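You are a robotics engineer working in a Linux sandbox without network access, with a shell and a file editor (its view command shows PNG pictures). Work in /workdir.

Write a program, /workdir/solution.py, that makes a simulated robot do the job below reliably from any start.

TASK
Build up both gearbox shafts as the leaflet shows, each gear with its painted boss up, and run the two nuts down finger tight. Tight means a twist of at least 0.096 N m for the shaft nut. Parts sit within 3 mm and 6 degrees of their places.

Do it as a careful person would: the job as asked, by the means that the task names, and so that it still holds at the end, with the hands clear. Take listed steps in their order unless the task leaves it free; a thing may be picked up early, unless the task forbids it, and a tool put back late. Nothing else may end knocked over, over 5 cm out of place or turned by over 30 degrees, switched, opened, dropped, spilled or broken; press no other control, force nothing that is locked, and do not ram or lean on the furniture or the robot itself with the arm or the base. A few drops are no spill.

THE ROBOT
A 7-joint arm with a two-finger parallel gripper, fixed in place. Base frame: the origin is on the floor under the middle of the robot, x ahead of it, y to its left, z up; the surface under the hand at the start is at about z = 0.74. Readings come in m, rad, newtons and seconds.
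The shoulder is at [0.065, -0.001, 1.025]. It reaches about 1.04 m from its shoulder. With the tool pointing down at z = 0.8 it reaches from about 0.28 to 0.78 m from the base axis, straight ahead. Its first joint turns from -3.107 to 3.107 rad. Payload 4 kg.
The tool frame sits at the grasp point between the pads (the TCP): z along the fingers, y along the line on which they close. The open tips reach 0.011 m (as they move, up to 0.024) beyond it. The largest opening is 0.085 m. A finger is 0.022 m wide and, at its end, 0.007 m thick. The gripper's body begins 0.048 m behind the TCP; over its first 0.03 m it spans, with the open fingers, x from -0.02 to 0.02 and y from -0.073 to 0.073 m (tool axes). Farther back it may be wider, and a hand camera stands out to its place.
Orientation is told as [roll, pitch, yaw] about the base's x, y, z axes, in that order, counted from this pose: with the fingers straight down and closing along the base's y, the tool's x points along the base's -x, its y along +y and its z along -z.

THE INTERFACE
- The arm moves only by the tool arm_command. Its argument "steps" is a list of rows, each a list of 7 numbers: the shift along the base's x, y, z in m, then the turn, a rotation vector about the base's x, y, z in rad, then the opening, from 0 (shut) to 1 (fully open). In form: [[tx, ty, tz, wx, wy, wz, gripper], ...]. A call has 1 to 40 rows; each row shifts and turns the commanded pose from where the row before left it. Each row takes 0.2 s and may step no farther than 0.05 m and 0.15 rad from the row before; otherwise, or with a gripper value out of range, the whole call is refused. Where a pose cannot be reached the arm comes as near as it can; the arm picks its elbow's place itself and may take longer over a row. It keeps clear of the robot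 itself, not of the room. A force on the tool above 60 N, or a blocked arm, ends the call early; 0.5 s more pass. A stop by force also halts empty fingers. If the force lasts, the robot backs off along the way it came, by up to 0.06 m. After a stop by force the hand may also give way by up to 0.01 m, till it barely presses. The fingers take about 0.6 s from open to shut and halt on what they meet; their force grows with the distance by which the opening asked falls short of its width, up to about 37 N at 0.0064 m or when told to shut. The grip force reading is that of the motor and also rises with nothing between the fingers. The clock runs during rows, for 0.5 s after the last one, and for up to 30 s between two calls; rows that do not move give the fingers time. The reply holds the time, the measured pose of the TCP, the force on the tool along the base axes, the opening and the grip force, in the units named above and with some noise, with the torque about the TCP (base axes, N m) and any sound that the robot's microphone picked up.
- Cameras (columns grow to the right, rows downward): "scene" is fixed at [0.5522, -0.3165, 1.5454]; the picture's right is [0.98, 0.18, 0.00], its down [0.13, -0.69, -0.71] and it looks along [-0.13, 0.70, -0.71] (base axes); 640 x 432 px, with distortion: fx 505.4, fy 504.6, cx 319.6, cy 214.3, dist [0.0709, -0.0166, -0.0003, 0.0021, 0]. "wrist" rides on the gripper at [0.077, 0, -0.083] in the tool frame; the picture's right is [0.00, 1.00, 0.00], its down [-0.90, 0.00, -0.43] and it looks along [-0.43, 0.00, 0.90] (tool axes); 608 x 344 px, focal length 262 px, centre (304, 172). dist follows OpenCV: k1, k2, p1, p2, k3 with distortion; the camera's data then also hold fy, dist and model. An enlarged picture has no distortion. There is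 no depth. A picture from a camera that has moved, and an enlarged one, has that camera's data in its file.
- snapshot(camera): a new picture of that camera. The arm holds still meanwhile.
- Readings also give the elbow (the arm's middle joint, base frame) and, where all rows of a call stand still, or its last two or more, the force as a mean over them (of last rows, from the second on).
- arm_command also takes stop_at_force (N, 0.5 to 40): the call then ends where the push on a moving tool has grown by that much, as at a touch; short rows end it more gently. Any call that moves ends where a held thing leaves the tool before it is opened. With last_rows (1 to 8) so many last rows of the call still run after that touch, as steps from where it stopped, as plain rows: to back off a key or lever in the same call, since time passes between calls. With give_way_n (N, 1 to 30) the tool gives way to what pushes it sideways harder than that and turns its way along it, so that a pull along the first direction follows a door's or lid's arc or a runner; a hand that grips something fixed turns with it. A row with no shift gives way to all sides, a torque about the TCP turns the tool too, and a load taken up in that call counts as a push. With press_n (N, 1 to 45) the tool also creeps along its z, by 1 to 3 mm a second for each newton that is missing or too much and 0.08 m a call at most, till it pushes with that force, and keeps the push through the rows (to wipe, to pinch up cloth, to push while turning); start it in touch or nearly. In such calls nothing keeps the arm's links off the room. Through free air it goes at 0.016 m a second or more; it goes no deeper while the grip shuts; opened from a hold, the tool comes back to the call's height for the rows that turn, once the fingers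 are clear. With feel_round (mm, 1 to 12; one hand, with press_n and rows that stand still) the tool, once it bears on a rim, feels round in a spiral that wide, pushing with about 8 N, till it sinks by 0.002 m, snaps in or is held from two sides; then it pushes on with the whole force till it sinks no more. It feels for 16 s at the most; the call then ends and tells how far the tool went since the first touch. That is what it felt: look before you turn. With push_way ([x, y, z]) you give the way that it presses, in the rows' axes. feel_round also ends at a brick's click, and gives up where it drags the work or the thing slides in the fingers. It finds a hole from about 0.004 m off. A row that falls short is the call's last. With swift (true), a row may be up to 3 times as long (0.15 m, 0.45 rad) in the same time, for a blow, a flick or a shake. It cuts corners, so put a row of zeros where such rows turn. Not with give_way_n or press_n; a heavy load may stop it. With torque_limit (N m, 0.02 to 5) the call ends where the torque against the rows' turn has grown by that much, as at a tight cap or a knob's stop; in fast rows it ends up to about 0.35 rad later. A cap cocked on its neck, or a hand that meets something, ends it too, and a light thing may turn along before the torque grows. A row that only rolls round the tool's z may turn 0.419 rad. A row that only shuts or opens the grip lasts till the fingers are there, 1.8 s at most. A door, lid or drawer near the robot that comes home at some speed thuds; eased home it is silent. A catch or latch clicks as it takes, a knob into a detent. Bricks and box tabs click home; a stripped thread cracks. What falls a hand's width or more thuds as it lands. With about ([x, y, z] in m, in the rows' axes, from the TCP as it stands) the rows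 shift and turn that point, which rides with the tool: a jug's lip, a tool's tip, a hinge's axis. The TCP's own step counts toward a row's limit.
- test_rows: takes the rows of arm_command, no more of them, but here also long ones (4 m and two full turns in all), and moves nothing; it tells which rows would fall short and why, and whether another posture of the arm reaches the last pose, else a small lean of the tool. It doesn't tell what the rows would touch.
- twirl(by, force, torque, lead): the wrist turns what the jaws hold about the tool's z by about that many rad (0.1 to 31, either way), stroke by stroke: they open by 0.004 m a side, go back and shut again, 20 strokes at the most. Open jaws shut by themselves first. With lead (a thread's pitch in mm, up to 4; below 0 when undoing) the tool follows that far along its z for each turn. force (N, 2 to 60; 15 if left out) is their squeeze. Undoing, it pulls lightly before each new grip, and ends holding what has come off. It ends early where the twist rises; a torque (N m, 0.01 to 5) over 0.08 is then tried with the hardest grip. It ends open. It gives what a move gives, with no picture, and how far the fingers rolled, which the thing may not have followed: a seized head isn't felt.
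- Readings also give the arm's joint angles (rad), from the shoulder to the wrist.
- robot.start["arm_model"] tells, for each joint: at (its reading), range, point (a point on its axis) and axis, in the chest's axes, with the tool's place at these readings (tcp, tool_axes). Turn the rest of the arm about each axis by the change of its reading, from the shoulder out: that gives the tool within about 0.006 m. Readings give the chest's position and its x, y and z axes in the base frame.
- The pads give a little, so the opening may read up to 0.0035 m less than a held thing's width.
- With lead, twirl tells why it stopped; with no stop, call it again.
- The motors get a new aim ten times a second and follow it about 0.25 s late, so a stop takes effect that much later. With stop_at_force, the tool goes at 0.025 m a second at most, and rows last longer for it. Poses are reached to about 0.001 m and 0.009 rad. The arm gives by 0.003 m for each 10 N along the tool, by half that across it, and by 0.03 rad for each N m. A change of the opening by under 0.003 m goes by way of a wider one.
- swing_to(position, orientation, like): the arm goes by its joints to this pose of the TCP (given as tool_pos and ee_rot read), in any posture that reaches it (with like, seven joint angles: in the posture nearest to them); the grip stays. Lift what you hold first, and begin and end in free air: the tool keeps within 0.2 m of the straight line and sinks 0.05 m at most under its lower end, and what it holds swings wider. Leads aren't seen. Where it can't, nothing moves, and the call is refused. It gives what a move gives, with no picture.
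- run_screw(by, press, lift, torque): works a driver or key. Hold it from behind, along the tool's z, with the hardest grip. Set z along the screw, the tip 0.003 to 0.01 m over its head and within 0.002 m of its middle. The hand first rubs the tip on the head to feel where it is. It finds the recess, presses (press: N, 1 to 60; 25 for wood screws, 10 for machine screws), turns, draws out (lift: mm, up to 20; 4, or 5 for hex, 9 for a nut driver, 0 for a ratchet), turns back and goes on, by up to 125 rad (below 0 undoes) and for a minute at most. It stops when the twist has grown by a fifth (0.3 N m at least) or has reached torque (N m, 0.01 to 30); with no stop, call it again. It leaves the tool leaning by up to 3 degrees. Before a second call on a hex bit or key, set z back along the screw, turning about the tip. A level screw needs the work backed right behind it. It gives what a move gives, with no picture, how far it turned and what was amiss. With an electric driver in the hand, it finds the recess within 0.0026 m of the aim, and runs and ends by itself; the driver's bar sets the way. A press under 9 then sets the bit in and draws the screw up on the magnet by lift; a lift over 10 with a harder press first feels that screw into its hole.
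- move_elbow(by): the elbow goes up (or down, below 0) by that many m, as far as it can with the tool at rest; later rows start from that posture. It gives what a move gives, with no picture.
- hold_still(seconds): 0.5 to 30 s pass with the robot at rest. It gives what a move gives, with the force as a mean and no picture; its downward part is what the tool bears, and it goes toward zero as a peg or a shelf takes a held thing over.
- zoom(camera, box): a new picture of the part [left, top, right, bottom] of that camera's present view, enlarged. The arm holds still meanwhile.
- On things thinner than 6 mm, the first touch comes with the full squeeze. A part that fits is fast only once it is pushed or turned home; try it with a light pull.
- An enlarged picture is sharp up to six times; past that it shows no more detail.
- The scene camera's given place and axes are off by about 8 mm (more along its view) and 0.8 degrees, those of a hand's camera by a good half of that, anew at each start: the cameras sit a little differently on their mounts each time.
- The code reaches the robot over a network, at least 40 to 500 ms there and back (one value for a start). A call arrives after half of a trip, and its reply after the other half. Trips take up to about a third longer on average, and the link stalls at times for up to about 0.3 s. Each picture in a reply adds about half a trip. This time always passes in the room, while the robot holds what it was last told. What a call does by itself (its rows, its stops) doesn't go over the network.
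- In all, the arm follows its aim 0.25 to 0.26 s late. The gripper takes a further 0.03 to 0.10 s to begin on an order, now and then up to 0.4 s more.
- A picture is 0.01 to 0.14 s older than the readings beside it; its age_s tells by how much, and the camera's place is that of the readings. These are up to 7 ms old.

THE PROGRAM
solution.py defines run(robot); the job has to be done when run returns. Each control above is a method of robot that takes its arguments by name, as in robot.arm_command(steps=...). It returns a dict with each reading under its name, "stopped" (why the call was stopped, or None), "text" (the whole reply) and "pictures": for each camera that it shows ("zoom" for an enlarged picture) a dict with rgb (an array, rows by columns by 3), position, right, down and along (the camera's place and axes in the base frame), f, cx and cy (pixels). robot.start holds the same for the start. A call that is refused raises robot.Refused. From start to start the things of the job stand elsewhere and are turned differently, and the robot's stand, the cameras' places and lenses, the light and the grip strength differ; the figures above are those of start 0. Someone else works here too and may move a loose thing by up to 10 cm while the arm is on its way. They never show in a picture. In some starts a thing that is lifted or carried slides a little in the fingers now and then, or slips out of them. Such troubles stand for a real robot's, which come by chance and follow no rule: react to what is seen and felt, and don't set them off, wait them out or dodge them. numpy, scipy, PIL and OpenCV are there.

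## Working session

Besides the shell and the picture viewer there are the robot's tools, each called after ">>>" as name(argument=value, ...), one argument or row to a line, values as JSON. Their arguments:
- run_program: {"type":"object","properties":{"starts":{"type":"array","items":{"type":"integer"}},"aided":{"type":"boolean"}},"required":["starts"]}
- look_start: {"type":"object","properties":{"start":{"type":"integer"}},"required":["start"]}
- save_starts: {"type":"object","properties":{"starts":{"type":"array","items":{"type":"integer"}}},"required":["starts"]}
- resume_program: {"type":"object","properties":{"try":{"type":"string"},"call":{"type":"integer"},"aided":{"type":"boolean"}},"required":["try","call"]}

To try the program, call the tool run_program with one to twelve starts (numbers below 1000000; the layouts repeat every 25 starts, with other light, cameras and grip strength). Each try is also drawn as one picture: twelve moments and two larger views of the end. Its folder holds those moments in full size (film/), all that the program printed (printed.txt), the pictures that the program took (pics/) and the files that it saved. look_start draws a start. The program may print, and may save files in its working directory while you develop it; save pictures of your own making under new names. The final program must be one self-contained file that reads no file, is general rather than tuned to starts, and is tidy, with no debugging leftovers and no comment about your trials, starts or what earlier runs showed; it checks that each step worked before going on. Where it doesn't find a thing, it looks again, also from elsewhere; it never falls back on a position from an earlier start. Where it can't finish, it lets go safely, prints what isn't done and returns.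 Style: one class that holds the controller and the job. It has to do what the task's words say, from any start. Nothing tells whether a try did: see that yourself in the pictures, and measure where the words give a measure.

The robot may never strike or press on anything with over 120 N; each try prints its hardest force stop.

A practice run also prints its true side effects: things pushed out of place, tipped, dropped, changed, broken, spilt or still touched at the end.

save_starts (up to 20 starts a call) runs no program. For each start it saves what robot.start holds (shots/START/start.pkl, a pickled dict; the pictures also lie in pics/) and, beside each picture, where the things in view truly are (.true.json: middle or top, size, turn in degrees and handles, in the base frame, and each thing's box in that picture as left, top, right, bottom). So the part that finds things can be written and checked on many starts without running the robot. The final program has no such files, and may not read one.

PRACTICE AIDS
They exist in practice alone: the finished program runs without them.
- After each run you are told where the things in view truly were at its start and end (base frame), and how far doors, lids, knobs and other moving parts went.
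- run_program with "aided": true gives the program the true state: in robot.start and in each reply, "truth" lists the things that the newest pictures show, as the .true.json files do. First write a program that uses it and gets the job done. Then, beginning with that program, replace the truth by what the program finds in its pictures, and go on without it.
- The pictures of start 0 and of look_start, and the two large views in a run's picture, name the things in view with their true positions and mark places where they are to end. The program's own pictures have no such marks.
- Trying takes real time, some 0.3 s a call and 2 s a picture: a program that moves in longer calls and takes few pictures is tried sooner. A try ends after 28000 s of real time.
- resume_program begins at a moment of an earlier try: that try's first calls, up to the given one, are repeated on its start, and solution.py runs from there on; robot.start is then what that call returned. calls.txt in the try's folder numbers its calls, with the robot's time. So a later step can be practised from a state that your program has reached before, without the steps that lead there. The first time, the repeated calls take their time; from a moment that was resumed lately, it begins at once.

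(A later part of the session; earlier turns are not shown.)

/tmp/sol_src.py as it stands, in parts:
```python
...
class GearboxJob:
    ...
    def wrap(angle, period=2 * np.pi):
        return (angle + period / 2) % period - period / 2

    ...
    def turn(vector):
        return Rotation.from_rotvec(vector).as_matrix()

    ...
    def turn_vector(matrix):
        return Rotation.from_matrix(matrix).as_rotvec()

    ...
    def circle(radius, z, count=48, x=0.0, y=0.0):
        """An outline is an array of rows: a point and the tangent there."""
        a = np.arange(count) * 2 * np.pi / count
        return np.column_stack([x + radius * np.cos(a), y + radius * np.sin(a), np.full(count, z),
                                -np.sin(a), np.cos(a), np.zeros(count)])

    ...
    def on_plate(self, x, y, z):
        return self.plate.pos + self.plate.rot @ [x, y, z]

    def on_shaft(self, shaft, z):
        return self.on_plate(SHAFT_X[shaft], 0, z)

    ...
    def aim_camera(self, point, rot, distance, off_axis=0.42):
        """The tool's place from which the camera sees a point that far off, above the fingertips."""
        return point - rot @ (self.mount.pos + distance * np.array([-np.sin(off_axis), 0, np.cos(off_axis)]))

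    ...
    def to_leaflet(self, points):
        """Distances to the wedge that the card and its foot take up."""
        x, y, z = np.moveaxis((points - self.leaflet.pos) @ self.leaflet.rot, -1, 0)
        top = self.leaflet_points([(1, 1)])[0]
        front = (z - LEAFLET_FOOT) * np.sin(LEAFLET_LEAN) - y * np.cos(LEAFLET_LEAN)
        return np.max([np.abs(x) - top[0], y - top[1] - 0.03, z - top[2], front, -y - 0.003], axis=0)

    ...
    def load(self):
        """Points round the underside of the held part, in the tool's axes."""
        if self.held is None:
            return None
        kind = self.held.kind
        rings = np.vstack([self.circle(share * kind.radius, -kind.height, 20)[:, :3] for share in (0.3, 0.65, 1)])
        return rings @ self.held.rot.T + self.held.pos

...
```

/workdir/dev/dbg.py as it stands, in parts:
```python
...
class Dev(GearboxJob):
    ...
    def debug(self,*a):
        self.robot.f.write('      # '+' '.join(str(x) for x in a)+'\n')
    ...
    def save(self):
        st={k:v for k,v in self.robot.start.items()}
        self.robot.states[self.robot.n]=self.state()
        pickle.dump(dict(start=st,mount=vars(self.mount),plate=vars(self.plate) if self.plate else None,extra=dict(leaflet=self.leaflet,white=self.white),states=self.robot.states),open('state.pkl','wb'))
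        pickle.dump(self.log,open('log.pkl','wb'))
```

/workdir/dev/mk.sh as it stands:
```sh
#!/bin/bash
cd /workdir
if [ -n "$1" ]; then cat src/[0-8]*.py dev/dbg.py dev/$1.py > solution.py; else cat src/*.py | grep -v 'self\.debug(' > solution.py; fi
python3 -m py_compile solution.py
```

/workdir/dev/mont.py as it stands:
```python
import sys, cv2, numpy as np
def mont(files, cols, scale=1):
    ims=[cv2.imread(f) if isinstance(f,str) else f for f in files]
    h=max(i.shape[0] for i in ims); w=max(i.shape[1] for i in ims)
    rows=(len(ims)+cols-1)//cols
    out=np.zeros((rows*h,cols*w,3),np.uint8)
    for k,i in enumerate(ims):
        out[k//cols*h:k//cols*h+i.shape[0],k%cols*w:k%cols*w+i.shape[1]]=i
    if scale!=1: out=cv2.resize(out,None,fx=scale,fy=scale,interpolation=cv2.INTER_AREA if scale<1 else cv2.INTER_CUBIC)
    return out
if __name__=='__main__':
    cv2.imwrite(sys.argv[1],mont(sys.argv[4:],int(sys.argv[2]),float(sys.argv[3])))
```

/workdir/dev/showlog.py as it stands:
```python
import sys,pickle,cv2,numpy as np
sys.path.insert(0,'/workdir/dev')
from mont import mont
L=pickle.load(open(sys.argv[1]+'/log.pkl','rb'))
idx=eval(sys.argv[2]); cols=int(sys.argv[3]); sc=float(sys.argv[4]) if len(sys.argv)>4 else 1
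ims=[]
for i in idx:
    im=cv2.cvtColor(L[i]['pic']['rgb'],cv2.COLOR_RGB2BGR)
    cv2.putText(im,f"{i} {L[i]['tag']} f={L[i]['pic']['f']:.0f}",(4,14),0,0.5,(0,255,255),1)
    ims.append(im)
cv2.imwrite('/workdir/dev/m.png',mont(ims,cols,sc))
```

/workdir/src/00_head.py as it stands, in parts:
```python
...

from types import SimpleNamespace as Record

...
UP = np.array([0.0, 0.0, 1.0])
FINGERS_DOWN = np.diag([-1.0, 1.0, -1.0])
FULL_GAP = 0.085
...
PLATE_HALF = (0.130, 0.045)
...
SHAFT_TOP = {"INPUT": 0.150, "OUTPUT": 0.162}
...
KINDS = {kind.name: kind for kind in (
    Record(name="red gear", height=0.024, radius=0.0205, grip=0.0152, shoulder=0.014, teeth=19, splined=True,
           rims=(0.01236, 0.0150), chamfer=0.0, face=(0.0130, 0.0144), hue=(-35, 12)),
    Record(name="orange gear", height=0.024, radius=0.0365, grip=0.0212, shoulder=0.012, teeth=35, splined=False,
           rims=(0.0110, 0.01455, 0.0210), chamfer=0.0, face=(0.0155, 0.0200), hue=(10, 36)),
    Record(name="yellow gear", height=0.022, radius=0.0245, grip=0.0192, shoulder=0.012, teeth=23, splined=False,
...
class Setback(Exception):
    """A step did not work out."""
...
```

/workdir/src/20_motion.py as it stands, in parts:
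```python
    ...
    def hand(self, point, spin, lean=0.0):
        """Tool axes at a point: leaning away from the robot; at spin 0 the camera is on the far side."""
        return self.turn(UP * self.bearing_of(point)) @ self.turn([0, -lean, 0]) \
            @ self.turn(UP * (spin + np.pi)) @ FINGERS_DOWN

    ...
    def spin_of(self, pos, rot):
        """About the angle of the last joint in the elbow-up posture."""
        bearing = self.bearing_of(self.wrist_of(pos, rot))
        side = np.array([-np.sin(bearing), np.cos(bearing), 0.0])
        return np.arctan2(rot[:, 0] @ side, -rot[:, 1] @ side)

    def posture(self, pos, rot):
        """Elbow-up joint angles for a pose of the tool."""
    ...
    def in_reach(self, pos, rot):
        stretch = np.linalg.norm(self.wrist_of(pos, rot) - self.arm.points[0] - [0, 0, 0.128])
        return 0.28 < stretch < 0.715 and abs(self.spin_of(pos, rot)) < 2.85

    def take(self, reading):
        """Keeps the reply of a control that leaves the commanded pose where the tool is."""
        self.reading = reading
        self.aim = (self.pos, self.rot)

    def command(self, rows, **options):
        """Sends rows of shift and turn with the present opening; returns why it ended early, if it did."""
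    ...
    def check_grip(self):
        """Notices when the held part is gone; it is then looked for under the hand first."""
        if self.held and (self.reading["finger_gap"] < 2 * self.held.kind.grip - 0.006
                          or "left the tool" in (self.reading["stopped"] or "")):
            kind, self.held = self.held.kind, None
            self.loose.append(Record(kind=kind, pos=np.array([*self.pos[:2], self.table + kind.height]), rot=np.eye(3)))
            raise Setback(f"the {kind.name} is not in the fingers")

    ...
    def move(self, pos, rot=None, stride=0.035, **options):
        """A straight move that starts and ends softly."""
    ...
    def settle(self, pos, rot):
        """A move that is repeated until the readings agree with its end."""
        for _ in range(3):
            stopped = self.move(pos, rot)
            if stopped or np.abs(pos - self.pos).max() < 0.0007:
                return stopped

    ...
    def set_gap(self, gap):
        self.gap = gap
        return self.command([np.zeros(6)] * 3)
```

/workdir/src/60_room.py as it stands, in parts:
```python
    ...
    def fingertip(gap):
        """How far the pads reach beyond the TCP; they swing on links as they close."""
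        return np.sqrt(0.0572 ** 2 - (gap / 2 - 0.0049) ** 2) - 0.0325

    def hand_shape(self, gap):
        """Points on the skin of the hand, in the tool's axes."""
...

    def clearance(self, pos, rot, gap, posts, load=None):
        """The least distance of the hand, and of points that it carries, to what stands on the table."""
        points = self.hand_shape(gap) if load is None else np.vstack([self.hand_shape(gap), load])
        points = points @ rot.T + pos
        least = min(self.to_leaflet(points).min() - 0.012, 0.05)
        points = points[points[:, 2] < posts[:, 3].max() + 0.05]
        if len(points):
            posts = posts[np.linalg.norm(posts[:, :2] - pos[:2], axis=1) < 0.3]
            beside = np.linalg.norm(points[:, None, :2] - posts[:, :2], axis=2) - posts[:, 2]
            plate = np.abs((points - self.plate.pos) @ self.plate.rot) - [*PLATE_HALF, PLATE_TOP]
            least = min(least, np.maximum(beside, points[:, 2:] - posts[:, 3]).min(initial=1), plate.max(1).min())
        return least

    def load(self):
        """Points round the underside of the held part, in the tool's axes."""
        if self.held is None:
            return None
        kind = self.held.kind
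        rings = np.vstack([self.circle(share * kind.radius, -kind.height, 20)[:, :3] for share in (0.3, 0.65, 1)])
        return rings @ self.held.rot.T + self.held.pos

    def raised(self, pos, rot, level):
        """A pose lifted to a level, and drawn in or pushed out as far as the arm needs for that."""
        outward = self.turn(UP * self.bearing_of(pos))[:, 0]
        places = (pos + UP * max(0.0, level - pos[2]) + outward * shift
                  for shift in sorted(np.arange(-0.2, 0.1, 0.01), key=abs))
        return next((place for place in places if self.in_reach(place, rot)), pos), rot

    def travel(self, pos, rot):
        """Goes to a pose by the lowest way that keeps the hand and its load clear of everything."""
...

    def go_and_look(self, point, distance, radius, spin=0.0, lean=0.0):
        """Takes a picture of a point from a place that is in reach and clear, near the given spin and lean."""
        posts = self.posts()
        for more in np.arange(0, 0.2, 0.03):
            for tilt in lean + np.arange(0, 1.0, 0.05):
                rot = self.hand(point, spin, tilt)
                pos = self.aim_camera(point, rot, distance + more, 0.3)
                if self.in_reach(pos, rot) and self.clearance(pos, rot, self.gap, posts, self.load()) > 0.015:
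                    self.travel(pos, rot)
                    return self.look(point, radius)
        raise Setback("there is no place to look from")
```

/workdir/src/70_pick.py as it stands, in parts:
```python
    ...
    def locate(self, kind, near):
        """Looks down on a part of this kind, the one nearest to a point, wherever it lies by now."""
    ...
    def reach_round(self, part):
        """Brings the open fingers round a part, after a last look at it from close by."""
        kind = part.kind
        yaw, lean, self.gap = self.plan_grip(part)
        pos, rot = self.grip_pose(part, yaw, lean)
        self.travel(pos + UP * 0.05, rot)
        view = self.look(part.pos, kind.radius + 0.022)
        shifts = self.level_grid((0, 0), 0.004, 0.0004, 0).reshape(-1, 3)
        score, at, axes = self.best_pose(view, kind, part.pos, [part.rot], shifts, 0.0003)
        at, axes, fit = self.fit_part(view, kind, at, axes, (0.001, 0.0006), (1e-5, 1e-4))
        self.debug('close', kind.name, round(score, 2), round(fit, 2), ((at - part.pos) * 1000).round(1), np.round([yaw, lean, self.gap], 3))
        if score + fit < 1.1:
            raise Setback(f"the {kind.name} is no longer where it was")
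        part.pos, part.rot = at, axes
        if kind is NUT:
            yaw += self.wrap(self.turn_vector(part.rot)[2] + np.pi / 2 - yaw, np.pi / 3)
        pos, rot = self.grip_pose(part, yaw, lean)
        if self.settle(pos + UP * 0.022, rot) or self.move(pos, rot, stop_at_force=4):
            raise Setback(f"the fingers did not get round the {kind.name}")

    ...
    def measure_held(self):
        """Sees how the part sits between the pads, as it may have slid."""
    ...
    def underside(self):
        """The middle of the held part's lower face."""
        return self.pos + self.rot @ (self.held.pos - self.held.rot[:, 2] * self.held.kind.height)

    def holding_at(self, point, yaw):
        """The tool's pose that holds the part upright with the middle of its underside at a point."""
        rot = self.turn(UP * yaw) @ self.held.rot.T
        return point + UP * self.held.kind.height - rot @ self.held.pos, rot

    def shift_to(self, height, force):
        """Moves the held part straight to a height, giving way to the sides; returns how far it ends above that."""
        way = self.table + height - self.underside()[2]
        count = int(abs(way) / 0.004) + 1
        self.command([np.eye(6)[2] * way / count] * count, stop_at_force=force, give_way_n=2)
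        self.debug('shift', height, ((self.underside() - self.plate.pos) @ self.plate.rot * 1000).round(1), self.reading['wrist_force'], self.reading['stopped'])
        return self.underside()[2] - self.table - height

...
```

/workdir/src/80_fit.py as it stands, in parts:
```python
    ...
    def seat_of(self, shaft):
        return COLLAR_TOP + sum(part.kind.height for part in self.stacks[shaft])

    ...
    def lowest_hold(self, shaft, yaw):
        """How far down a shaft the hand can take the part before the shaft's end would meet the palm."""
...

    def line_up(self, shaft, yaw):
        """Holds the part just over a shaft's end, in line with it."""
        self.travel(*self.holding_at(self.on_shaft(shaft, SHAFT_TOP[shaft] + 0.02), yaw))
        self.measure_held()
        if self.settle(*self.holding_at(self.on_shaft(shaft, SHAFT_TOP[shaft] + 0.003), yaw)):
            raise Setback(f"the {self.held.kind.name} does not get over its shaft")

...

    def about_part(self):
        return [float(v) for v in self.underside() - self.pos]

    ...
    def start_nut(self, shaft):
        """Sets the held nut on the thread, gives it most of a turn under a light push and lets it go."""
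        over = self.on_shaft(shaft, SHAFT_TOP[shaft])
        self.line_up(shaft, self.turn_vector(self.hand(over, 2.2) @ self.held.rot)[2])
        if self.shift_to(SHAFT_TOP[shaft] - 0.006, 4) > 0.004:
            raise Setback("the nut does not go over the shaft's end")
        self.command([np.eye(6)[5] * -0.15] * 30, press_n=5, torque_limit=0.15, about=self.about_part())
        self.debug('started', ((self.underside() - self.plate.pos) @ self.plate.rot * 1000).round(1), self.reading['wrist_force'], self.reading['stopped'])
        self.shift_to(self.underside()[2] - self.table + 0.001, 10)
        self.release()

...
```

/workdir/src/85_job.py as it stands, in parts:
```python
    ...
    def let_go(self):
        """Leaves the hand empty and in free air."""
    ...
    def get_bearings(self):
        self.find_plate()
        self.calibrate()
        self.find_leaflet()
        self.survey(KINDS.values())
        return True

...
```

>>> run_program(
  starts=[52,28,29,30,31,32],
  aided=true,
)

```text
start 52: the program ran to its end; ended at 911 s after 366 calls; force stops 0; side effects: none; picture: runs/016_start52/film.png
truly, at the start (base frame, m): red marked gear middle [0.387, 0.241, 0.752], turned 132.0 degrees; black spacer sleeve middle [0.406, 0.413, 0.748], turned 169.0 degrees; yellow marked gear middle [0.568, 0.658, 0.751], turned -82.0 degrees; blue marked gear middle [0.445, 0.557, 0.751], turned 58.0 degrees; sealed bearing middle [0.652, 0.416, 0.746], turned -105.0 degrees; orange marked gear middle [0.607, -0.026, 0.752], turned -67.0 degrees; black spacer sleeve middle [0.748, -0.013, 0.748], turned 151.0 degrees; green marked gear middle [0.396, -0.101, 0.752], turned 58.0 degrees; bronze thrust ring middle [0.468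, 0.239, 0.745], turned 30.0 degrees; purple marked gear middle [0.685, 0.277, 0.751], turned 82.0 degrees; sealed bearing middle [0.425, -0.009, 0.746], turned -145.0 degrees; shaft nut middle [0.383, 0.099, 0.747], turned 142.0 degrees; shaft nut middle [0.523, 0.49, 0.747], turned -72.0 degrees
truly, at the end (base frame, m): red marked gear middle [0.565, 0.375, 0.788], turned 150.0 degrees; yellow marked gear middle [0.565, 0.375, 0.827], turned -82.0 degrees; blue marked gear middle [0.565, 0.375, 0.849], turned 31.0 degrees; sealed bearing middle [0.565, 0.375, 0.866], turned -45.0 degrees; orange marked gear middle [0.565, 0.243, 0.788], turned -53.0 degrees; green marked gear middle [0.565, 0.243, 0.828], turned 89.0 degrees; bronze thrust ring middle [0.565, 0.243, 0.845], turned 0.0 degrees; purple marked gear middle [0.565, 0.243, 0.861], turned 91.0 degrees; sealed bearing middle [0.565, 0.243, 0.878], turned -115.0 degrees; shaft nut middle [0.565, 0.243, 0.893], turned -118.0 degrees; shaft nut middle [0.565, 0.375, 0.881], turned 73.0 degrees
Both shafts are built up and both nuts are finger tight.
clock 911.3 calls 366

start 28: the program ran to its end; ended at 972 s after 404 calls; force stops 0; side effects: none; picture: runs/016_start28/film.png
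truly, at the start (base frame, m): red marked gear middle [0.462, -0.028, 0.752], turned 45.0 degrees; black spacer sleeve middle [0.69, 0.227, 0.748], turned -21.0 degrees; yellow marked gear middle [0.615, 0.229, 0.751], turned -112.0 degrees; blue marked gear middle [0.453, 0.242, 0.751], turned -177.0 degrees; sealed bearing middle [0.559, 0.309, 0.746], turned 179.0 degrees; orange marked gear middle [0.663, -0.242, 0.752], turned -98.0 degrees; black spacer sleeve middle [0.483, 0.125, 0.748], turned -6.0 degrees; green marked gear middle [0.764, -0.308, 0.752], turned 86.0 degrees; bronze thrust ring middle [0.709, -0.411, 0.745], turned 130.0 degrees; purple marked gear middle [0.474, -0.414, 0.751], turned 169.0 degrees; sealed bearing middle [0.546, -0.236, 0.746], turned -154.0 degrees; shaft nut middle [0.381, 0.153, 0.747], turned -12.0 degrees; shaft nut middle [0.717, -0.093, 0.747], turned 152.0 degrees
truly, at the end (base frame, m): red marked gear middle [0.615, 0.025, 0.788], turned 29.0 degrees; yellow marked gear middle [0.615, 0.025, 0.827], turned -119.0 degrees; blue marked gear middle [0.615, 0.025, 0.849], turned 151.0 degrees; sealed bearing middle [0.615, -0.107, 0.878], turned 144.0 degrees; orange marked gear middle [0.615, -0.107, 0.788], turned -96.0 degrees; black spacer sleeve middle [0.615, 0.025, 0.808], turned 0.0 degrees; green marked gear middle [0.615, -0.107, 0.828], turned 90.0 degrees; bronze thrust ring middle [0.615, -0.107, 0.845], turned 165.0 degrees; purple marked gear middle [0.615, -0.107, 0.861], turned -151.0 degrees; sealed bearing middle [0.615, 0.025, 0.866], turned -125.0 degrees; shaft nut middle [0.615, -0.107, 0.893], turned 85.0 degrees; shaft nut middle [0.615, 0.025, 0.881], turned -81.0 degrees; leaflet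 middle [0.889, 0.128, 0.873], turned -86.0 degrees
Setback: the thrust ring is not in the fingers
Setback: the thrust ring is not in the fingers
Both shafts are built up and both nuts are finger tight.
clock 972.4 calls 404

start 29: the program ran to its end; ended at 2070 s after 1023 calls; force stops 0; side effects: none; picture: runs/016_start29/film.png
truly, at the start (base frame, m): red marked gear middle [0.227, 0.348, 0.752], turned 76.0 degrees; black spacer sleeve middle [0.277, 0.304, 0.748], turned -68.0 degrees; yellow marked gear middle [0.322, 0.441, 0.751], turned 90.0 degrees; blue marked gear middle [0.228, 0.515, 0.751], turned 53.0 degrees; sealed bearing middle [0.313, 0.581, 0.746], turned -88.0 degrees; orange marked gear middle [0.46, 0.156, 0.752], turned 107.0 degrees; black spacer sleeve middle [0.665, 0.215, 0.748], turned -50.0 degrees; green marked gear middle [0.728, 0.349, 0.752], turned -119.0 degrees; bronze thrust ring middle [0.724, 0.123, 0.745], turned -172.0 degrees; purple marked gear middle [0.344, 0.246, 0.751], turned 130.0 degrees; sealed bearing middle [0.636, -0.089, 0.746], turned -159.0 degrees; shaft nut middle [0.379, 0.512, 0.747], turned 145.0 degrees; shaft nut middle [0.588, 0.374, 0.747], turned -53.0 degrees; leaflet middle [0.614, 0.637, 0.873], turned -47.0 degrees
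truly, at the end (base frame, m): red marked gear middle [0.453, 0.346, 0.788], turned 15.0 degrees; black spacer sleeve middle [0.452, 0.346, 0.808], turned -90.0 degrees; yellow marked gear middle [0.453, 0.346, 0.827], turned 74.0 degrees; blue marked gear middle [0.453, 0.346, 0.849], turned 16.0 degrees; sealed bearing middle [0.453, 0.346, 0.866], turned -103.0 degrees; orange marked gear middle [0.546, 0.253, 0.788], turned 120.0 degrees; green marked gear middle [0.546, 0.253, 0.828], turned -106.0 degrees; bronze thrust ring middle [0.546, 0.253, 0.845], turned -157.0 degrees; purple marked gear middle [0.546, 0.253, 0.861], turned 136.0 degrees; sealed bearing middle [0.546, 0.253, 0.878], turned -114.0 degrees; shaft nut middle [0.453, 0.346, 0.881], turned -102.0 degrees; shaft nut middle [0.551, 0.352, 0.752], turned -34.0 degrees
Setback: the red gear is not in the fingers
Setback: the nut is not in the fingers
Setback: the nut was not found
Setback: the nut was not found
Setback: the nut was not found
Setback: the nut was not found
Setback: the nut was not found
Setback: the nut was not found
Setback: the nut was not found
Setback: the nut was not found
Setback: the nut was not found
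Setback: the nut was not found
Setback: the nut was not found
Setback: the nut was not found
Setback: the nut was not found
Setback: the nut was not found
Not done: nut on the OUTPUT shaft
clock 2070.1 calls 1023

start 30: the program ran to its end; ended at 996 s after 425 calls; force stops 0; side effects: none; picture: runs/016_start30/film.png
truly, at the start (base frame, m): red marked gear middle [0.156, 0.45, 0.752], turned -155.0 degrees; black spacer sleeve middle [0.238, 0.583, 0.748], turned -112.0 degrees; yellow marked gear middle [0.396, 0.651, 0.751], turned 40.0 degrees; blue marked gear middle [0.247, 0.412, 0.751], turned 65.0 degrees; sealed bearing middle [0.504, 0.121, 0.746], turned -90.0 degrees; orange marked gear middle [0.375, 0.238, 0.752], turned -43.0 degrees; black spacer sleeve middle [0.555, 0.434, 0.748], turned -78.0 degrees; green marked gear middle [0.787, 0.334, 0.752], turned 113.0 degrees; bronze thrust ring middle [0.583, 0.228, 0.745], turned 114.0 degrees; purple marked gear middle [0.636, 0.339, 0.751], turned -19.0 degrees; sealed bearing middle [0.428, 0.327, 0.746], turned -17.0 degrees; shaft nut middle [0.233, 0.515, 0.747], turned 11.0 degrees; shaft nut middle [0.336, 0.563, 0.747], turned -46.0 degrees
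truly, at the end (base frame, m): red marked gear middle [0.417, 0.452, 0.788], turned -165.0 degrees; yellow marked gear middle [0.418, 0.453, 0.827], turned 29.0 degrees; blue marked gear middle [0.418, 0.453, 0.849], turned 74.0 degrees; sealed bearing middle [0.511, 0.359, 0.878], turned -75.0 degrees; orange marked gear middle [0.511, 0.36, 0.788], turned -30.0 degrees; black spacer sleeve middle [0.418, 0.452, 0.808], turned -60.0 degrees; green marked gear middle [0.511, 0.359, 0.828], turned 135.0 degrees; bronze thrust ring middle [0.511, 0.359, 0.845], turned 129.0 degrees; purple marked gear middle [0.51, 0.359, 0.861], turned 14.0 degrees; sealed bearing middle [0.418, 0.452, 0.866], turned 149.0 degrees; shaft nut middle [0.511, 0.359, 0.893], turned -104.0 degrees; shaft nut middle [0.417, 0.452, 0.881], turned 89.0 degrees; leaflet middle [0.528, 0.761, 0.873], turned -46.0 degrees
Setback: the yellow gear is not in the fingers
Setback: the nut does not go over the shaft's end
Both shafts are built up and both nuts are finger tight.
clock 996.0 calls 425

start 31: the program ran to its end; ended at 890 s after 376 calls; force stops 0; side effects: none; picture: runs/016_start31/film.png
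truly, at the start (base frame, m): red marked gear middle [0.114, 0.583, 0.752], turned 112.0 degrees; black spacer sleeve middle [0.215, 0.323, 0.748], turned 163.0 degrees; yellow marked gear middle [0.407, 0.554, 0.751], turned 167.0 degrees; blue marked gear middle [0.29, 0.371, 0.751], turned -146.0 degrees; sealed bearing middle [0.412, 0.175, 0.746], turned -48.0 degrees; orange marked gear middle [0.526, 0.033, 0.752], turned -99.0 degrees; black spacer sleeve middle [0.578, 0.388, 0.748], turned 175.0 degrees; green marked gear middle [0.601, 0.21, 0.752], turned 124.0 degrees; bronze thrust ring middle [0.823, 0.307, 0.745], turned -107.0 degrees; purple marked gear middle [0.37, 0.294, 0.751], turned 70.0 degrees; sealed bearing middle [0.714, 0.396, 0.746], turned 3.0 degrees; shaft nut middle [0.176, 0.523, 0.747], turned -157.0 degrees; shaft nut middle [0.273, 0.289, 0.747], turned -108.0 degrees
truly, at the end (base frame, m): red marked gear middle [0.347, 0.452, 0.788], turned 75.0 degrees; black spacer sleeve middle [0.347, 0.453, 0.808], turned 151.0 degrees; yellow marked gear middle [0.347, 0.453, 0.827], turned 151.0 degrees; blue marked gear middle [0.347, 0.453, 0.849], turned -166.0 degrees; sealed bearing middle [0.347, 0.453, 0.866], turned -32.0 degrees; orange marked gear middle [0.44, 0.359, 0.788], turned -59.0 degrees; green marked gear middle [0.44, 0.359, 0.828], turned 134.0 degrees; bronze thrust ring middle [0.44, 0.359, 0.845], turned -91.0 degrees; purple marked gear middle [0.44, 0.359, 0.861], turned 135.0 degrees; sealed bearing middle [0.44, 0.359, 0.878], turned 18.0 degrees; shaft nut middle [0.44, 0.359, 0.893], turned -40.0 degrees; shaft nut middle [0.346, 0.453, 0.881], turned 34.0 degrees; leaflet middle [0.495, 0.723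, 0.873], turned -51.0 degrees
Both shafts are built up and both nuts are finger tight.
clock 890.3 calls 376

start 32: the program ran to its end; ended at 937 s after 374 calls; force stops 0; side effects: none; picture: runs/016_start32/film.png
truly, at the start (base frame, m): red marked gear middle [0.709, 0.202, 0.752], turned -143.0 degrees; black spacer sleeve middle [0.714, 0.093, 0.748], turned -164.0 degrees; yellow marked gear middle [0.625, 0.242, 0.751], turned 167.0 degrees; blue marked gear middle [0.544, 0.429, 0.751], turned 144.0 degrees; sealed bearing middle [0.451, 0.219, 0.746], turned 78.0 degrees; orange marked gear middle [0.757, 0.013, 0.752], turned 69.0 degrees; black spacer sleeve middle [0.513, -0.128, 0.748], turned -90.0 degrees; green marked gear middle [0.496, -0.23, 0.752], turned 57.0 degrees; bronze thrust ring middle [0.688, -0.256, 0.745], turned -26.0 degrees; purple marked gear middle [0.725, -0.375, 0.751], turned 73.0 degrees; sealed bearing middle [0.834, -0.076, 0.746], turned 107.0 degrees; shaft nut middle [0.464, 0.134, 0.747], turned -129.0 degrees; shaft nut middle [0.676, -0.173, 0.747], turned -28.0 degrees
truly, at the end (base frame, m): red marked gear middle [0.615, 0.125, 0.788], turned -150.0 degrees; yellow marked gear middle [0.615, 0.125, 0.827], turned 136.0 degrees; blue marked gear middle [0.615, 0.125, 0.849], turned 91.0 degrees; sealed bearing middle [0.615, 0.125, 0.866], turned 47.0 degrees; orange marked gear middle [0.615, -0.007, 0.788], turned 75.0 degrees; green marked gear middle [0.615, -0.007, 0.828], turned 90.0 degrees; bronze thrust ring middle [0.615, -0.007, 0.845], turned -27.0 degrees; purple marked gear middle [0.615, -0.007, 0.861], turned 90.0 degrees; sealed bearing middle [0.615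, -0.007, 0.878], turned 107.0 degrees; shaft nut middle [0.615, 0.125, 0.881], turned -11.0 degrees; shaft nut middle [0.615, -0.007, 0.893], turned 95.0 degrees
Setback: the sleeve is no longer where it was
Both shafts are built up and both nuts are finger tight.
clock 936.6 calls 374
```

```bash
cd /workdir; for r in 28 29 30 32; do echo == $r; grep -B3 "LET GO" runs/016_start$r/trace.txt | grep -v zoom | cut -c1-300 | head -9; done; python3 - <<'E'
import pickle,numpy as np
L=pickle.load(open('runs/016_start29/log.pkl','rb'))
ix=[i for i,l in enumerate(L) if l['tag']=='nut O']
print(ix[:12]); print([t for t in L[ix[5]]['truth'] if 'nut' in t['name']])
open('/tmp/ix','w').write(str(ix[:6]))
E
python3 dev/showlog.py runs/016_start29 "$(cat /tmp/ix)" 3 0.9
```

```text
== 28
165 t=311.1 [thrust ring O] arm_command {'rows': 3, 'sum': [0.0, 0.0, 0.0, 0.0, 0.0, 0.0], 'g': np.float64(0.03)} -> [0.7077, -0.4115, 0.7657] [0.0, 0.2, 2.618] F[-0.3, -0.18, 0.09] T[-0.02, -0.01, -0.01] g0.0394 25.5 
166 t=312.9 [thrust ring O] arm_command {'rows': 6, 'sum': [-0.56, -0.47, 49.68, -0.0, 0.0, -0.0], 'g': np.float64(0.03)} -> [0.7075, -0.4117, 0.8165] [0.0, 0.2, 2.618] F[0.2, 0.4, -0.5] T[0.0, 0.02, -0.01] g0.0394 25.4 
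167 t=315.7 [thrust ring O] arm_command {'rows': 8, 'sum': [-25.44, 15.97, 123.86, -0.0, -0.0, 0.0], 'g': np.float64(0.03)} -> [0.6819, -0.3964, 0.9396] [0.0, 0.2, 2.618] F[0.1, 0.2, -0.6] T[-0.01, -0.02, 0.04] g0.0303 0.1 heard: thud / stopped in row 8: the held thing left the tool; the commanded p
      # LET GO
--
179 t=338.2 [thrust ring O] arm_command {'rows': 3, 'sum': [0.0, 0.0, 0.0, 0.0, 0.0, 0.0], 'g': np.float64(0.03)} -> [0.6933, -0.4281, 0.7655] [-0.002, 0.199, 2.62] F[0.4, 0.03, 0.0] T[0.02, -0.02, 0.01] g0.0389 30.6 
180 t=340.0 [thrust ring O] arm_command {'rows': 6, 'sum': [-0.19, 0.18, 49.66, 0.0, 0.0, -0.0], 'g': np.float64(0.03)} -> [0.6934, -0.4292, 0.8163] [-0.002, 0.199, 2.62] F[-0.8, 0.6, -0.2] T[0.01, 0.0, -0.03] g0.0389 30.1 
181 t=342.6 [thrust ring O] arm_command {'rows': 8, 'sum': [-24.77, 16.12, 124.06, 0.0, -0.0, 0.0], 'g': np.float64(0.03)} -> [0.6682, -0.4123, 0.9401] [-0.002, 0.203, 2.62] F[0.8, -0.2, -0.2] T[0.0, -0.02, 0.0] g0.0304 0.1 heard: thud / stopped in row 8: the held thing left the tool; the commanded 
      # LET GO
== 29
52 t=122.3 [red gear I] arm_command {'rows': 6, 'sum': [-0.09, -0.53, 51.11, -0.0, -0.0, -0.0], 'g': np.float64(0.0204)} -> [0.2275, 0.3475, 0.8322] [0.002, -0.005, -2.094] F[0.6, 0.7, -1.6] T[-0.01, 0.0, -0.01] g0.0291 25.1 
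53 t=124.9 [red gear I] arm_command {'rows': 8, 'sum': [0.39, 0.33, 108.34, -0.0, 0.0, 0.0], 'g': np.float64(0.0204)} -> [0.2279, 0.3474, 0.9407] [0.002, -0.005, -2.094] F[0.5, -0.3, -0.7] T[-0.01, 0.02, -0.03] g0.0291 25.1 
54 t=127.0 [red gear I] arm_command {'rows': 11, 'sum': [224.39, -1.87, 11.03, 0.0, 0.0, -0.01], 'g': np.float64(0.0204)} -> [0.3644, 0.3474, 0.947] [0.0, -0.007, -2.105] F[-1.3, 0.0, -1.2] T[-0.04, -0.01, 0.04] g0.0202 0.0 heard: thud / stopped in row 8: the held thing left the tool; the commanded 
      # LET GO
--
284 t=512.5 [nut I] arm_command {'stop_at_force': 4, 'rows': 2, 'sum': [-0.05, -0.06, -21.95, -0.0, 0.0, 0.0], 'g': np.float64(0.038)} -> [0.5868, 0.3735, 0.7695] [0.005, -0.004, -2.496] F[-0.9, 1.1, -0.2] T[0.0, 0.0, 0.03] g0.0382 0.0 
285 t=514.0 [nut I] arm_command {'rows': 3, 'sum': [0.0, 0.0, 0.0, 0.0, 0.0, 0.0], 'g': np.float64(0.014)} -> [0.5868, 0.3735, 0.7697] [0.005, -0.004, -2.496] F[0.0, 0.01, 0.27] T[-0.02, -0.01, -0.02] g0.0243 28.1 
286 t=515.9 [nut I] arm_command {'rows': 6, 'sum': [-0.56, -0.02, 51.08, -0.0, -0.0, -0.0], 'g': np.float64(0.014)} -> [0.5887, 0.3732, 0.8186] [0.005, -0.004, -2.496] F[0.4, 0.1, -0.1] T[0.02, 0.02, 0.0] g0.014 0.0 
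      # LET GO
== 30
126 t=239.2 [yellow gear I] arm_command {'stop_at_force': 4, 'rows': 2, 'sum': [0.23, 0.04, -22.22, -0.0, 0.0, -0.0], 'g': np.float64(0.0524)} -> [0.3961, 0.6502, 0.7779] [0.002, 0.103, -2.093] F[0.4, 0.1, -0.6] T[-0.04, 0.01, -0.01] g0.0528 0.0 
127 t=240.7 [yellow gear I] arm_command {'rows': 3, 'sum': [0.0, 0.0, 0.0, 0.0, 0.0, 0.0], 'g': np.float64(0.0284)} -> [0.3961, 0.6503, 0.7787] [-0.004, 0.1, -2.093] F[-0.09, -0.11, 0.9] T[-0.01, -0.04, 0.03] g0.0374 21.9 
128 t=242.9 [yellow gear I] arm_command {'rows': 6, 'sum': [0.1, -0.1, 50.89, 0.0, -0.0, 0.0], 'g': np.float64(0.0284)} -> [0.3957, 0.6486, 0.8302] [-0.005, 0.1, -2.093] F[-0.4, 0.5, 0.3] T[0.05, -0.04, -0.01] g0.0288 0.1 stopped in row 6: the held thing left the tool; the commanded pose is now the 
      # LET GO
--
341 t=720.8 [nut O] arm_command {'rows': 2, 'sum': [0.06, 0.09, -0.36, -0.0, 0.0, 0.0], 'g': np.float64(0.014)} -> [0.5113, 0.3593, 0.9335] [-0.005, -0.017, -0.271] F[0.0, 0.8, 0.6] T[0.0, 0.0, 0.01] g0.0239 24.0 
342 t=722.0 [nut O] arm_command {'stop_at_force': 4, 'give_way_n': 2, 'rows': 3, 'sum': [0.0, 0.0, -10.23, 0.0, 0.0, 0.0], 'g': np.float64(0.014)} -> [0.5116, 0.3597, 0.9307] [-0.005, -0.017, -0.271] F[-0.5, 0.0, 0.3] T[-0.02, -0.01, -0.01] g0.0239 24.3 stopped in row 3: the force on the tool change
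      # shift 0.156 [ 65.8   0.8 163.4] [-0.5, 0.0, 0.3] stopped in row 3: the force on the tool changed by as much as was asked; the commanded pose now lies on the row's line, as far along as the tool got
      # LET GO
== 32
105 t=218.5 [sleeve O] arm_command {'rows': 9, 'sum': [-8.3, 2.1, -145.54, 0.0, 0.0, 0.01], 'g': np.float64(0.042)} -> [0.511, -0.1279, 0.8198] [0.002, -0.004, 2.882] F[-0.5, -0.1, 0.1] T[0.0, -0.01, -0.02] g0.0421 0.0 
      # close sleeve 0.06 0.15 [-3.9  3.9  0. ] [2.88  0.    0.042]
      # LET GO
[81, 82, 83, 84, 85, 86, 87, 88, 89, 90, 91, 92]
[{'name': 'shaft nut', 'centre': [0.453, 0.346, 0.881], 'size': [0.024, 0.028, 0.014], 'yaw': -102.0, 'tilt': 0, 'foot_top_z': [0.874, 0.888]}, {'name': 'shaft nut', 'centre': [0.551, 0.352, 0.752], 'size': [0.024, 0.028, 0.014], 'yaw': -34.0, 'tilt': 90, 'foot_top_z': [0.734, 0.77]}]
```

View /workdir/dev/m.png

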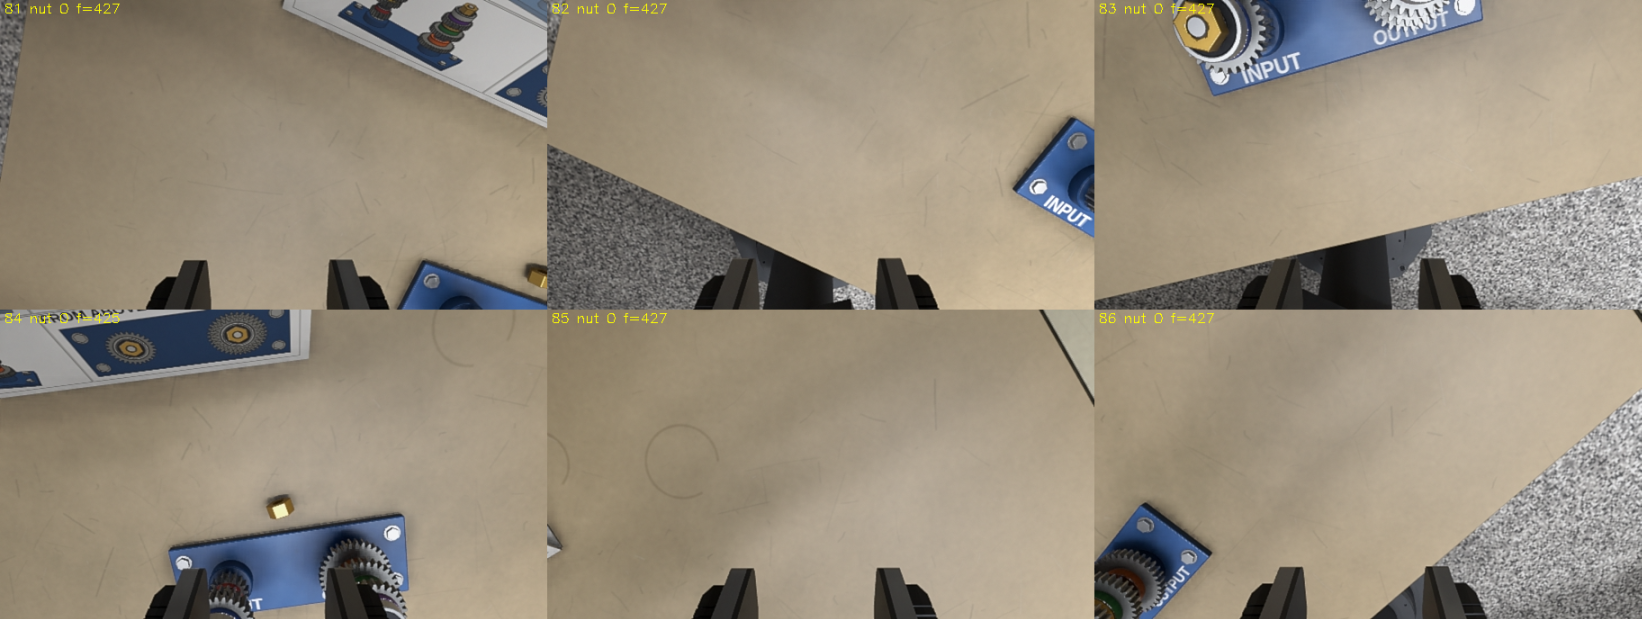

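```bash
cd /workdir; cp -r src /tmp/src_v1; python3 - <<'E'
s=open('src/20_motion.py').read()
s=s.replace('''self.reading["finger_gap"] < 2 * self.held.kind.grip - 0.006
''','''self.reading["finger_gap"] < self.gap + 0.004
''')
s=s.replace('''    def take(self''','''    def comfortable(self, pos, rot):
        """Whether the joints are well inside their ranges at a pose, with the wrist bent."""
        if not self.in_reach(pos, rot):
            return False
        joints = self.posture(pos, rot)
        return joints[5] > 0.2 and (np.abs(joints) < self.arm.limits[:, 1] - 0.15).all() and abs(joints[4]) < 1.5

    def take(self''')
open('src/20_motion.py','w').write(s)

s=open('src/60_room.py').read()
s=s.replace('''        least = min(self.to_leaflet(points).min() - 0.012, 0.05)
''','''        least = min(self.to_leaflet(points).min() - 0.012, pos[2] + self.lowest(rot, gap, -0.03) - self.table, 0.05)
''')
s=s.replace('''    def clearance(self''','''    def lowest(self, rot, gap, front=1.0):
        """The height over the TCP of the hand's lowest point, leaving out what lies beyond front."""
        points = self.hand_shape(gap)
        return (points[points[:, 2] < front] @ rot[2]).min()

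    def clearance(self''')
a=s.index('    def load(self'); b=s.index('    def raised(')
s=s[:a]+'''    def hull_of(self, kind):
        """Points round a part, in its own axes."""
        rings = [(share * kind.radius, -kind.height) for share in (0.3, 0.65, 1)] + [(kind.grip, 0)]
        rings += [(kind.radius, kind.shoulder - kind.height)]
        return np.vstack([self.circle(radius, z, 20)[:, :3] for radius, z in rings])

    def load(self):
        return self.hull_of(self.held.kind) @ self.held.rot.T + self.held.pos if self.held else None

'''+s[b:]
s=s.replace("spin=0.0, lean=0.0):\n        \"\"\"Takes a picture of a point from a place that is in reach and clear, near the given spin and lean.","spin=0.0, off_axis=0.3):\n        \"\"\"Takes a picture of a point from a place that is in reach and clear, with the hand as upright as may be.")
s=s.replace("for tilt in lean + np.arange(0, 1.0, 0.05):\n                rot = self.hand(point, spin, tilt)\n                pos = self.aim_camera(point, rot, distance + more, 0.3)","for lean in np.arange(0, 1.0, 0.05):\n                rot = self.hand(point, spin, lean)\n                pos = self.aim_camera(point, rot, distance + more, off_axis)")
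open('src/60_room.py','w').write(s)

s=open('src/70_pick.py').read()
a=s.index('    def shift_to(')
s=s[:a]+'''    def shift_by(self, way, force):
        """Moves straight up or down, giving way to the sides; returns how far it ends above its goal."""
        goal, count = self.pos[2] + way, int(abs(way) / 0.004) + 1
        self.command([np.eye(6)[2] * way / count] * count, stop_at_force=force, give_way_n=2)
        self.debug('shift', round(way, 4), round(self.pos[2] - goal, 4), ((self.underside() - self.plate.pos) @ self.plate.rot * 1000).round(1), self.reading['wrist_force'], bool(self.reading['stopped']))
        return self.pos[2] - goal

    def shift_to(self, height, force):
        return self.shift_by(self.table + height - self.underside()[2], force)

    def release(self):
        self.held = None
        self.set_gap(min(FULL_GAP, self.reading["finger_gap"] + 0.011))

    def bare_spots(self, kind):
        """Places on the table with room for a part, where an upright hand reaches it; the nearest first."""
        posts, room = self.posts(), kind.radius + 0.025
        spots = [self.on_plate(x, y, 0) for x in np.arange(-0.34, 0.35, 0.02) for y in np.arange(-0.14, 0.15, 0.02)
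                 if max(abs(x) - PLATE_HALF[0], abs(y) - PLATE_HALF[1]) > room]
        return sorted((spot for spot in spots if self.in_reach(spot + UP * 0.12, self.hand(spot, 0.0))
                       and (np.linalg.norm(posts[:, :2] - spot[:2], axis=1) - posts[:, 2]).min() > room),
                      key=lambda spot: np.linalg.norm(spot - self.pos))

    def resting_poses(self):
        """Poses of the tool that rest the held part on the table: level, else about to fall level, else on its rim."""
        kind, axis, load, posts = self.held.kind, self.held.rot[:, 2], self.load(), self.posts()
        slant, gap = np.arctan2(axis[0], -axis[2]), min(FULL_GAP, self.reading["finger_gap"] + 0.011)
        for tilt in (0.0, 0.15, 0.3, 0.45, 0.6, 0.75, np.pi / 2):
            leaning = self.turn([0, slant - np.copysign(tilt, slant), 0]) @ FINGERS_DOWN
            height = -(load @ leaning[2]).min()
            if height + self.lowest(leaning, self.reading["finger_gap"]) < 0.0005:
                continue
            for spot in self.bare_spots(kind):
                rots = self.turn(np.outer(np.arange(12) * np.pi / 6, UP)) @ leaning
                for rot in sorted(rots, key=lambda rot: abs(self.spin_of(spot, rot))):
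                    pos = spot + UP * height - rot @ load.mean(0) * [1, 1, 0]
                    if self.in_reach(pos, rot) and self.clearance(pos, rot, gap, posts) > 0.003 \\
                            and self.comfortable(pos, rot) and self.comfortable(pos + UP * 0.06, rot):
                        yield spot, pos, rot
                        break

    def put_down(self):
        """Sets the held part on a bare spot of the table."""
        kind = self.held.kind
        for _, (spot, pos, rot) in zip(range(3), self.resting_poses()):
            self.debug('put down', ((spot - self.plate.pos) @ self.plate.rot).round(2), 'lean', np.arccos(-rot[2, 2]).round(2), 'tilt', np.arccos((rot @ self.held.rot)[2, 2]).round(2))
            self.travel(pos + UP * 0.05, rot)
            self.settle(pos + UP * 0.015, rot)
            arrived = self.move(pos, rot, stop_at_force=4) is None or self.pos[2] < pos[2] + 0.008
            if arrived:
                self.release()
                self.loose.append(Record(kind=kind, pos=spot + UP * kind.height, rot=np.eye(3)))
            self.move(pos + UP * 0.06)
            if arrived:
                return
        raise Setback(f"there is no room to set the {kind.name} down")
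'''
open('src/70_pick.py','w').write(s)

s=open('src/80_fit.py').read()
a=s.index('    def line_up('); b=s.index('    def about_part(')
s=s[:a]+'''    def thread_on(self, shaft, yaw, deepest):
        """Lines the held part up over a shaft and lowers it; where it catches, it is lifted and lined up anew."""
        top = SHAFT_TOP[shaft]
        for last in (False, False, True):
            self.travel(*self.holding_at(self.on_shaft(shaft, top + 0.02), yaw))
            self.measure_held()
            if self.settle(*self.holding_at(self.on_shaft(shaft, top + 0.003), yaw)):
                break
            goal = np.clip(self.lowest_hold(shaft, yaw), deepest, top - 0.006)
            if self.shift_to(goal, 10) < 0.003 or last and self.underside()[2] < self.table + top - 0.01:
                return
            self.shift_to(top + 0.015, 20)
        raise Setback(f"the {self.held.kind.name} does not go onto its shaft")

    def slide_on(self, shaft):
        """Takes the held part down its shaft, a splined one with its grooves on the splines, and lets it go."""
        kind, top = self.held.kind, SHAFT_TOP[shaft]
        yaws = self.turn_vector(self.plate.rot)[2] + np.arange(0, 2 * np.pi, np.pi / (3 if kind.splined else 6))
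        poses = [(yaw, self.holding_at(self.on_shaft(shaft, top + 0.02), yaw)) for yaw in yaws]
        effort, yaw = min(((self.lowest_hold(shaft, yaw) + 0.001 * abs(self.spin_of(*pose)), yaw)
                           for yaw, pose in poses if self.in_reach(*pose)), default=(np.inf, None))
        if effort > top:
            raise Setback(f"the hand cannot bring the {kind.name} to its shaft")
        self.thread_on(shaft, yaw, self.seat_of(shaft))
        self.release()

'''+s[b:]
a=s.index('        over = self.on_shaft(shaft, SHAFT_TOP[shaft])\n        self.line_up'); b=s.index('        self.command([np.eye(6)[5] * -0.15]')
s=s[:a]+'''        yaw = self.turn_vector(self.hand(self.on_shaft(shaft, 0), 2.2) @ self.held.rot)[2]
        self.thread_on(shaft, yaw, SHAFT_TOP[shaft] - 0.006)
'''+s[b:]
s=s.replace("self.shift_to(self.underside()[2] - self.table + 0.001, 10)","self.shift_by(0.001, 10)")
open('src/80_fit.py','w').write(s)
E
cat > src/75_stray.py <<'E'

    # ------------------------------------------------------------------ a part that has tumbled

    def stray_grips(self, part):
        """Grips across a part's widest band, with their merit: much of the band on the pads, little turning left."""
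        kind, band = part.kind, part.kind.shoulder or part.kind.height
        hub, tip = part.pos - part.rot[:, 2] * (kind.height - band / 2), self.fingertip(2 * kind.radius)
        line = np.linspace(-band / 2, band / 2, 15)[:, None] * part.rot[:, 2]
        for axis in (part.rot[:, 2], -part.rot[:, 2])[:1 if kind.teeth else 2]:
            level = np.hypot(*axis[:2]) < 0.1
            for heading in np.arange(12) * np.pi / 6 if level else [np.arctan2(axis[1], axis[0])]:
                for lean, spin in product(np.arange(-0.6, 1.05, 0.1), (0, np.pi)):
                    rot = self.turn(UP * heading) @ self.turn([0, lean, 0]) @ self.turn(UP * spin) @ FINGERS_DOWN
                    slant = np.arccos(np.clip(-rot[:, 2] @ axis, -1, 1))
                    for across, depth in product((0, -0.007, 0.007), (0.007, 0.004, 0.001, -0.002)):
                        pos = hub - rot @ [across, 0, tip - depth]
                        x, _, z = ((hub + line - pos) @ rot).T
                        touch = band * np.mean((np.abs(x) < 0.010) & (z < tip - 0.001))
                        floor = pos[2] + self.lowest(rot, 2 * kind.radius) - self.table
                        if touch > 0.003 and floor > 0.002:
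                            yield min(touch, 0.01) / 0.02 - max(slant, 0.5) - 0.1 * abs(lean) + 10 * depth, pos, rot

    def right(self, part):
        """Picks a part up as it lies and sets it down on the bare table, the right way up or on the way there."""
        kind, posts = part.kind, self.posts()
        self.gap = min(FULL_GAP, 2 * kind.radius + 0.014)
        for _, pos, rot in sorted(self.stray_grips(part), key=lambda grip: -grip[0]):
            if self.in_reach(pos, rot) and self.clearance(pos, rot, self.gap, posts) > 0.002 \
                    and self.comfortable(pos, rot) and self.comfortable(pos + UP * 0.06, rot):
                break
        else:
            raise Setback(f"the {kind.name} lies where it cannot be gripped")
        self.debug('right', kind.name, round(_, 2), 'lean', np.arccos(-rot[2, 2]).round(2), 'slant', np.arccos(-rot[:, 2] @ part.rot[:, 2]).round(2))
        self.travel(pos + UP * (0.04 + kind.radius), rot)
        if self.move(pos, rot, stop_at_force=4) and self.pos[2] > pos[2] + 0.004:
            raise Setback(f"the fingers did not get round the {kind.name}")
        top, axes = part.pos, part.rot
        if not kind.teeth and self.rot[:, 2] @ axes[:, 2] > 0:
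            top, axes = top - axes[:, 2] * kind.height, axes @ FINGERS_DOWN
        self.set_gap(2 * (kind.radius if kind.teeth else kind.grip) - 0.011)
        self.held = Record(kind=kind, pos=self.rot.T @ (top - self.pos), rot=self.rot.T @ axes)
        self.check_grip()
        self.move(self.pos + UP * 0.05)
        self.put_down()

    def views_round(self, point, radius):
        self.gap = FULL_GAP
        return [self.go_and_look(point, 0.21, radius + 0.022, spin, -0.1) for spin in (2.1, 0.0, -2.1)]
E
sed -i 's/^from types import SimpleNamespace as Record/from itertools import product\n&/' src/00_head.py
cat > dev/e12.py <<'E'
NAMES={'black spacer sleeve':'sleeve','sealed bearing':'bearing','bronze thrust ring':'thrust ring','shaft nut':'nut'}
def truth_near(j,p):
    t=min(j.robot.truth,key=lambda t:np.linalg.norm(np.array(t['centre'][:2])-p[:2])); return t['name'],t['centre'],t['yaw'],t['tilt']
def flipped(j,part):
    k=copy.copy(part.kind); k.teeth=1
    return Record(kind=k,pos=part.pos,rot=part.rot)
class Tumbler(Dev):
    want=None
    def stray_grips(self,part):
        if self.want is None: yield from super().stray_grips(part); return
        k=copy.copy(part.kind); k.teeth=1; band=k.shoulder or k.height
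        hub=part.pos-part.rot[:,2]*(k.height-band/2); r=part.rot@FINGERS_DOWN
        yield from super().stray_grips(Record(kind=k,pos=hub+r[:,2]*(k.height-band/2),rot=r))
    def resting_poses(self):
        if self.want is None: yield from super().resting_poses(); return
        kind, axis, load, posts = self.held.kind, self.held.rot[:, 2], self.load(), self.posts()
        slant, gap = np.arctan2(axis[0], -axis[2]), min(FULL_GAP, self.reading["finger_gap"] + 0.011)
        for tilt in self.want:
            leaning = self.turn([0, slant - np.copysign(tilt, slant), 0]) @ FINGERS_DOWN
            height = -(load @ leaning[2]).min()
            if height + self.lowest(leaning, self.reading["finger_gap"]) < 0.0005: continue
            for spot in self.bare_spots(kind):
                rots = self.turn(np.outer(np.arange(12) * np.pi / 6, UP)) @ leaning
                for rot in sorted(rots, key=lambda rot: abs(self.spin_of(spot, rot))):
                    pos = spot + UP * height - rot @ load.mean(0) * [1, 1, 0]
                    if self.in_reach(pos, rot) and self.clearance(pos, rot, gap, posts) > 0.003 and self.comfortable(pos, rot) and self.comfortable(pos + UP * 0.06, rot):
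                        self.left=Record(kind=kind,pos=pos+rot@self.held.pos,rot=rot@self.held.rot)
                        yield spot, pos, rot
                        break
    def shots(self,tag,kind,p):
        self.tag=tag+' '+kind.name
        self.go_and_look(np.array([*p[:2],self.table+.012]),0.31,0.13)
        print(tag,kind.name,truth_near(self,p))
        self.views_round(np.array(truth_near(self,p)[1])+np.random.uniform(-.006,.006,3),kind.radius)
    def tumble(self,part,want):
        self.want=want; self.loose=[p for p in self.loose if np.linalg.norm((p.pos-part.pos)[:2])>.03]
        self.right(part); self.want=None
        return self.left
def run(robot):
    j=Tumbler(robot)
    try:
        j.get_bearings()
        for name in ('nut','sleeve','bearing','thrust ring','red gear','blue gear','orange gear','yellow gear'):
            k=KINDS[name]; j.tag='prep'
            try:
                p=j.tumble(j.locate(k,j.plate.pos),[np.pi/2*-1,-1.5,-1.4,-1.3])
                j.shots('side',k,p.pos-p.rot[:,2]*k.height/2)
                if name in('red gear','blue gear','orange gear'):
                    j.tag='prep'; p=j.tumble(p,[np.pi,np.pi-.15,np.pi-.3,np.pi-.45,np.pi-.6])
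                    j.shots('down',k,p.pos-p.rot[:,2]*k.height/2)
            except Setback as e:
                print(name,'SETBACK',e); j.want=None; j.let_go()
    finally: j.save()
E
python3 - <<'E'
import re
s=open('/workdir/dev/e12.py').read()
s=s.replace("leaning = self.turn([0, slant - np.copysign(tilt, slant), 0]) @ FINGERS_DOWN","leaning = self.turn([0, min(self.wrap(slant - tilt), self.wrap(slant + tilt), key=abs), 0]) @ FINGERS_DOWN")
open('/workdir/dev/e12.py','w').write(s)
E
dev/mk.sh e12; python3 - <<'E'
import numpy as np
from scipy.spatial.transform import Rotation as R
FD=np.diag([-1.,1,-1]); a=np.array([np.sin(.5),0,-np.cos(.5)]); sl=np.arctan2(a[0],-a[2])
print(R.from_rotvec([0,sl,0]).as_matrix()@FD@a)
E
```

```text
[2.58022041e-17 0.00000000e+00 1.00000000e+00]
```

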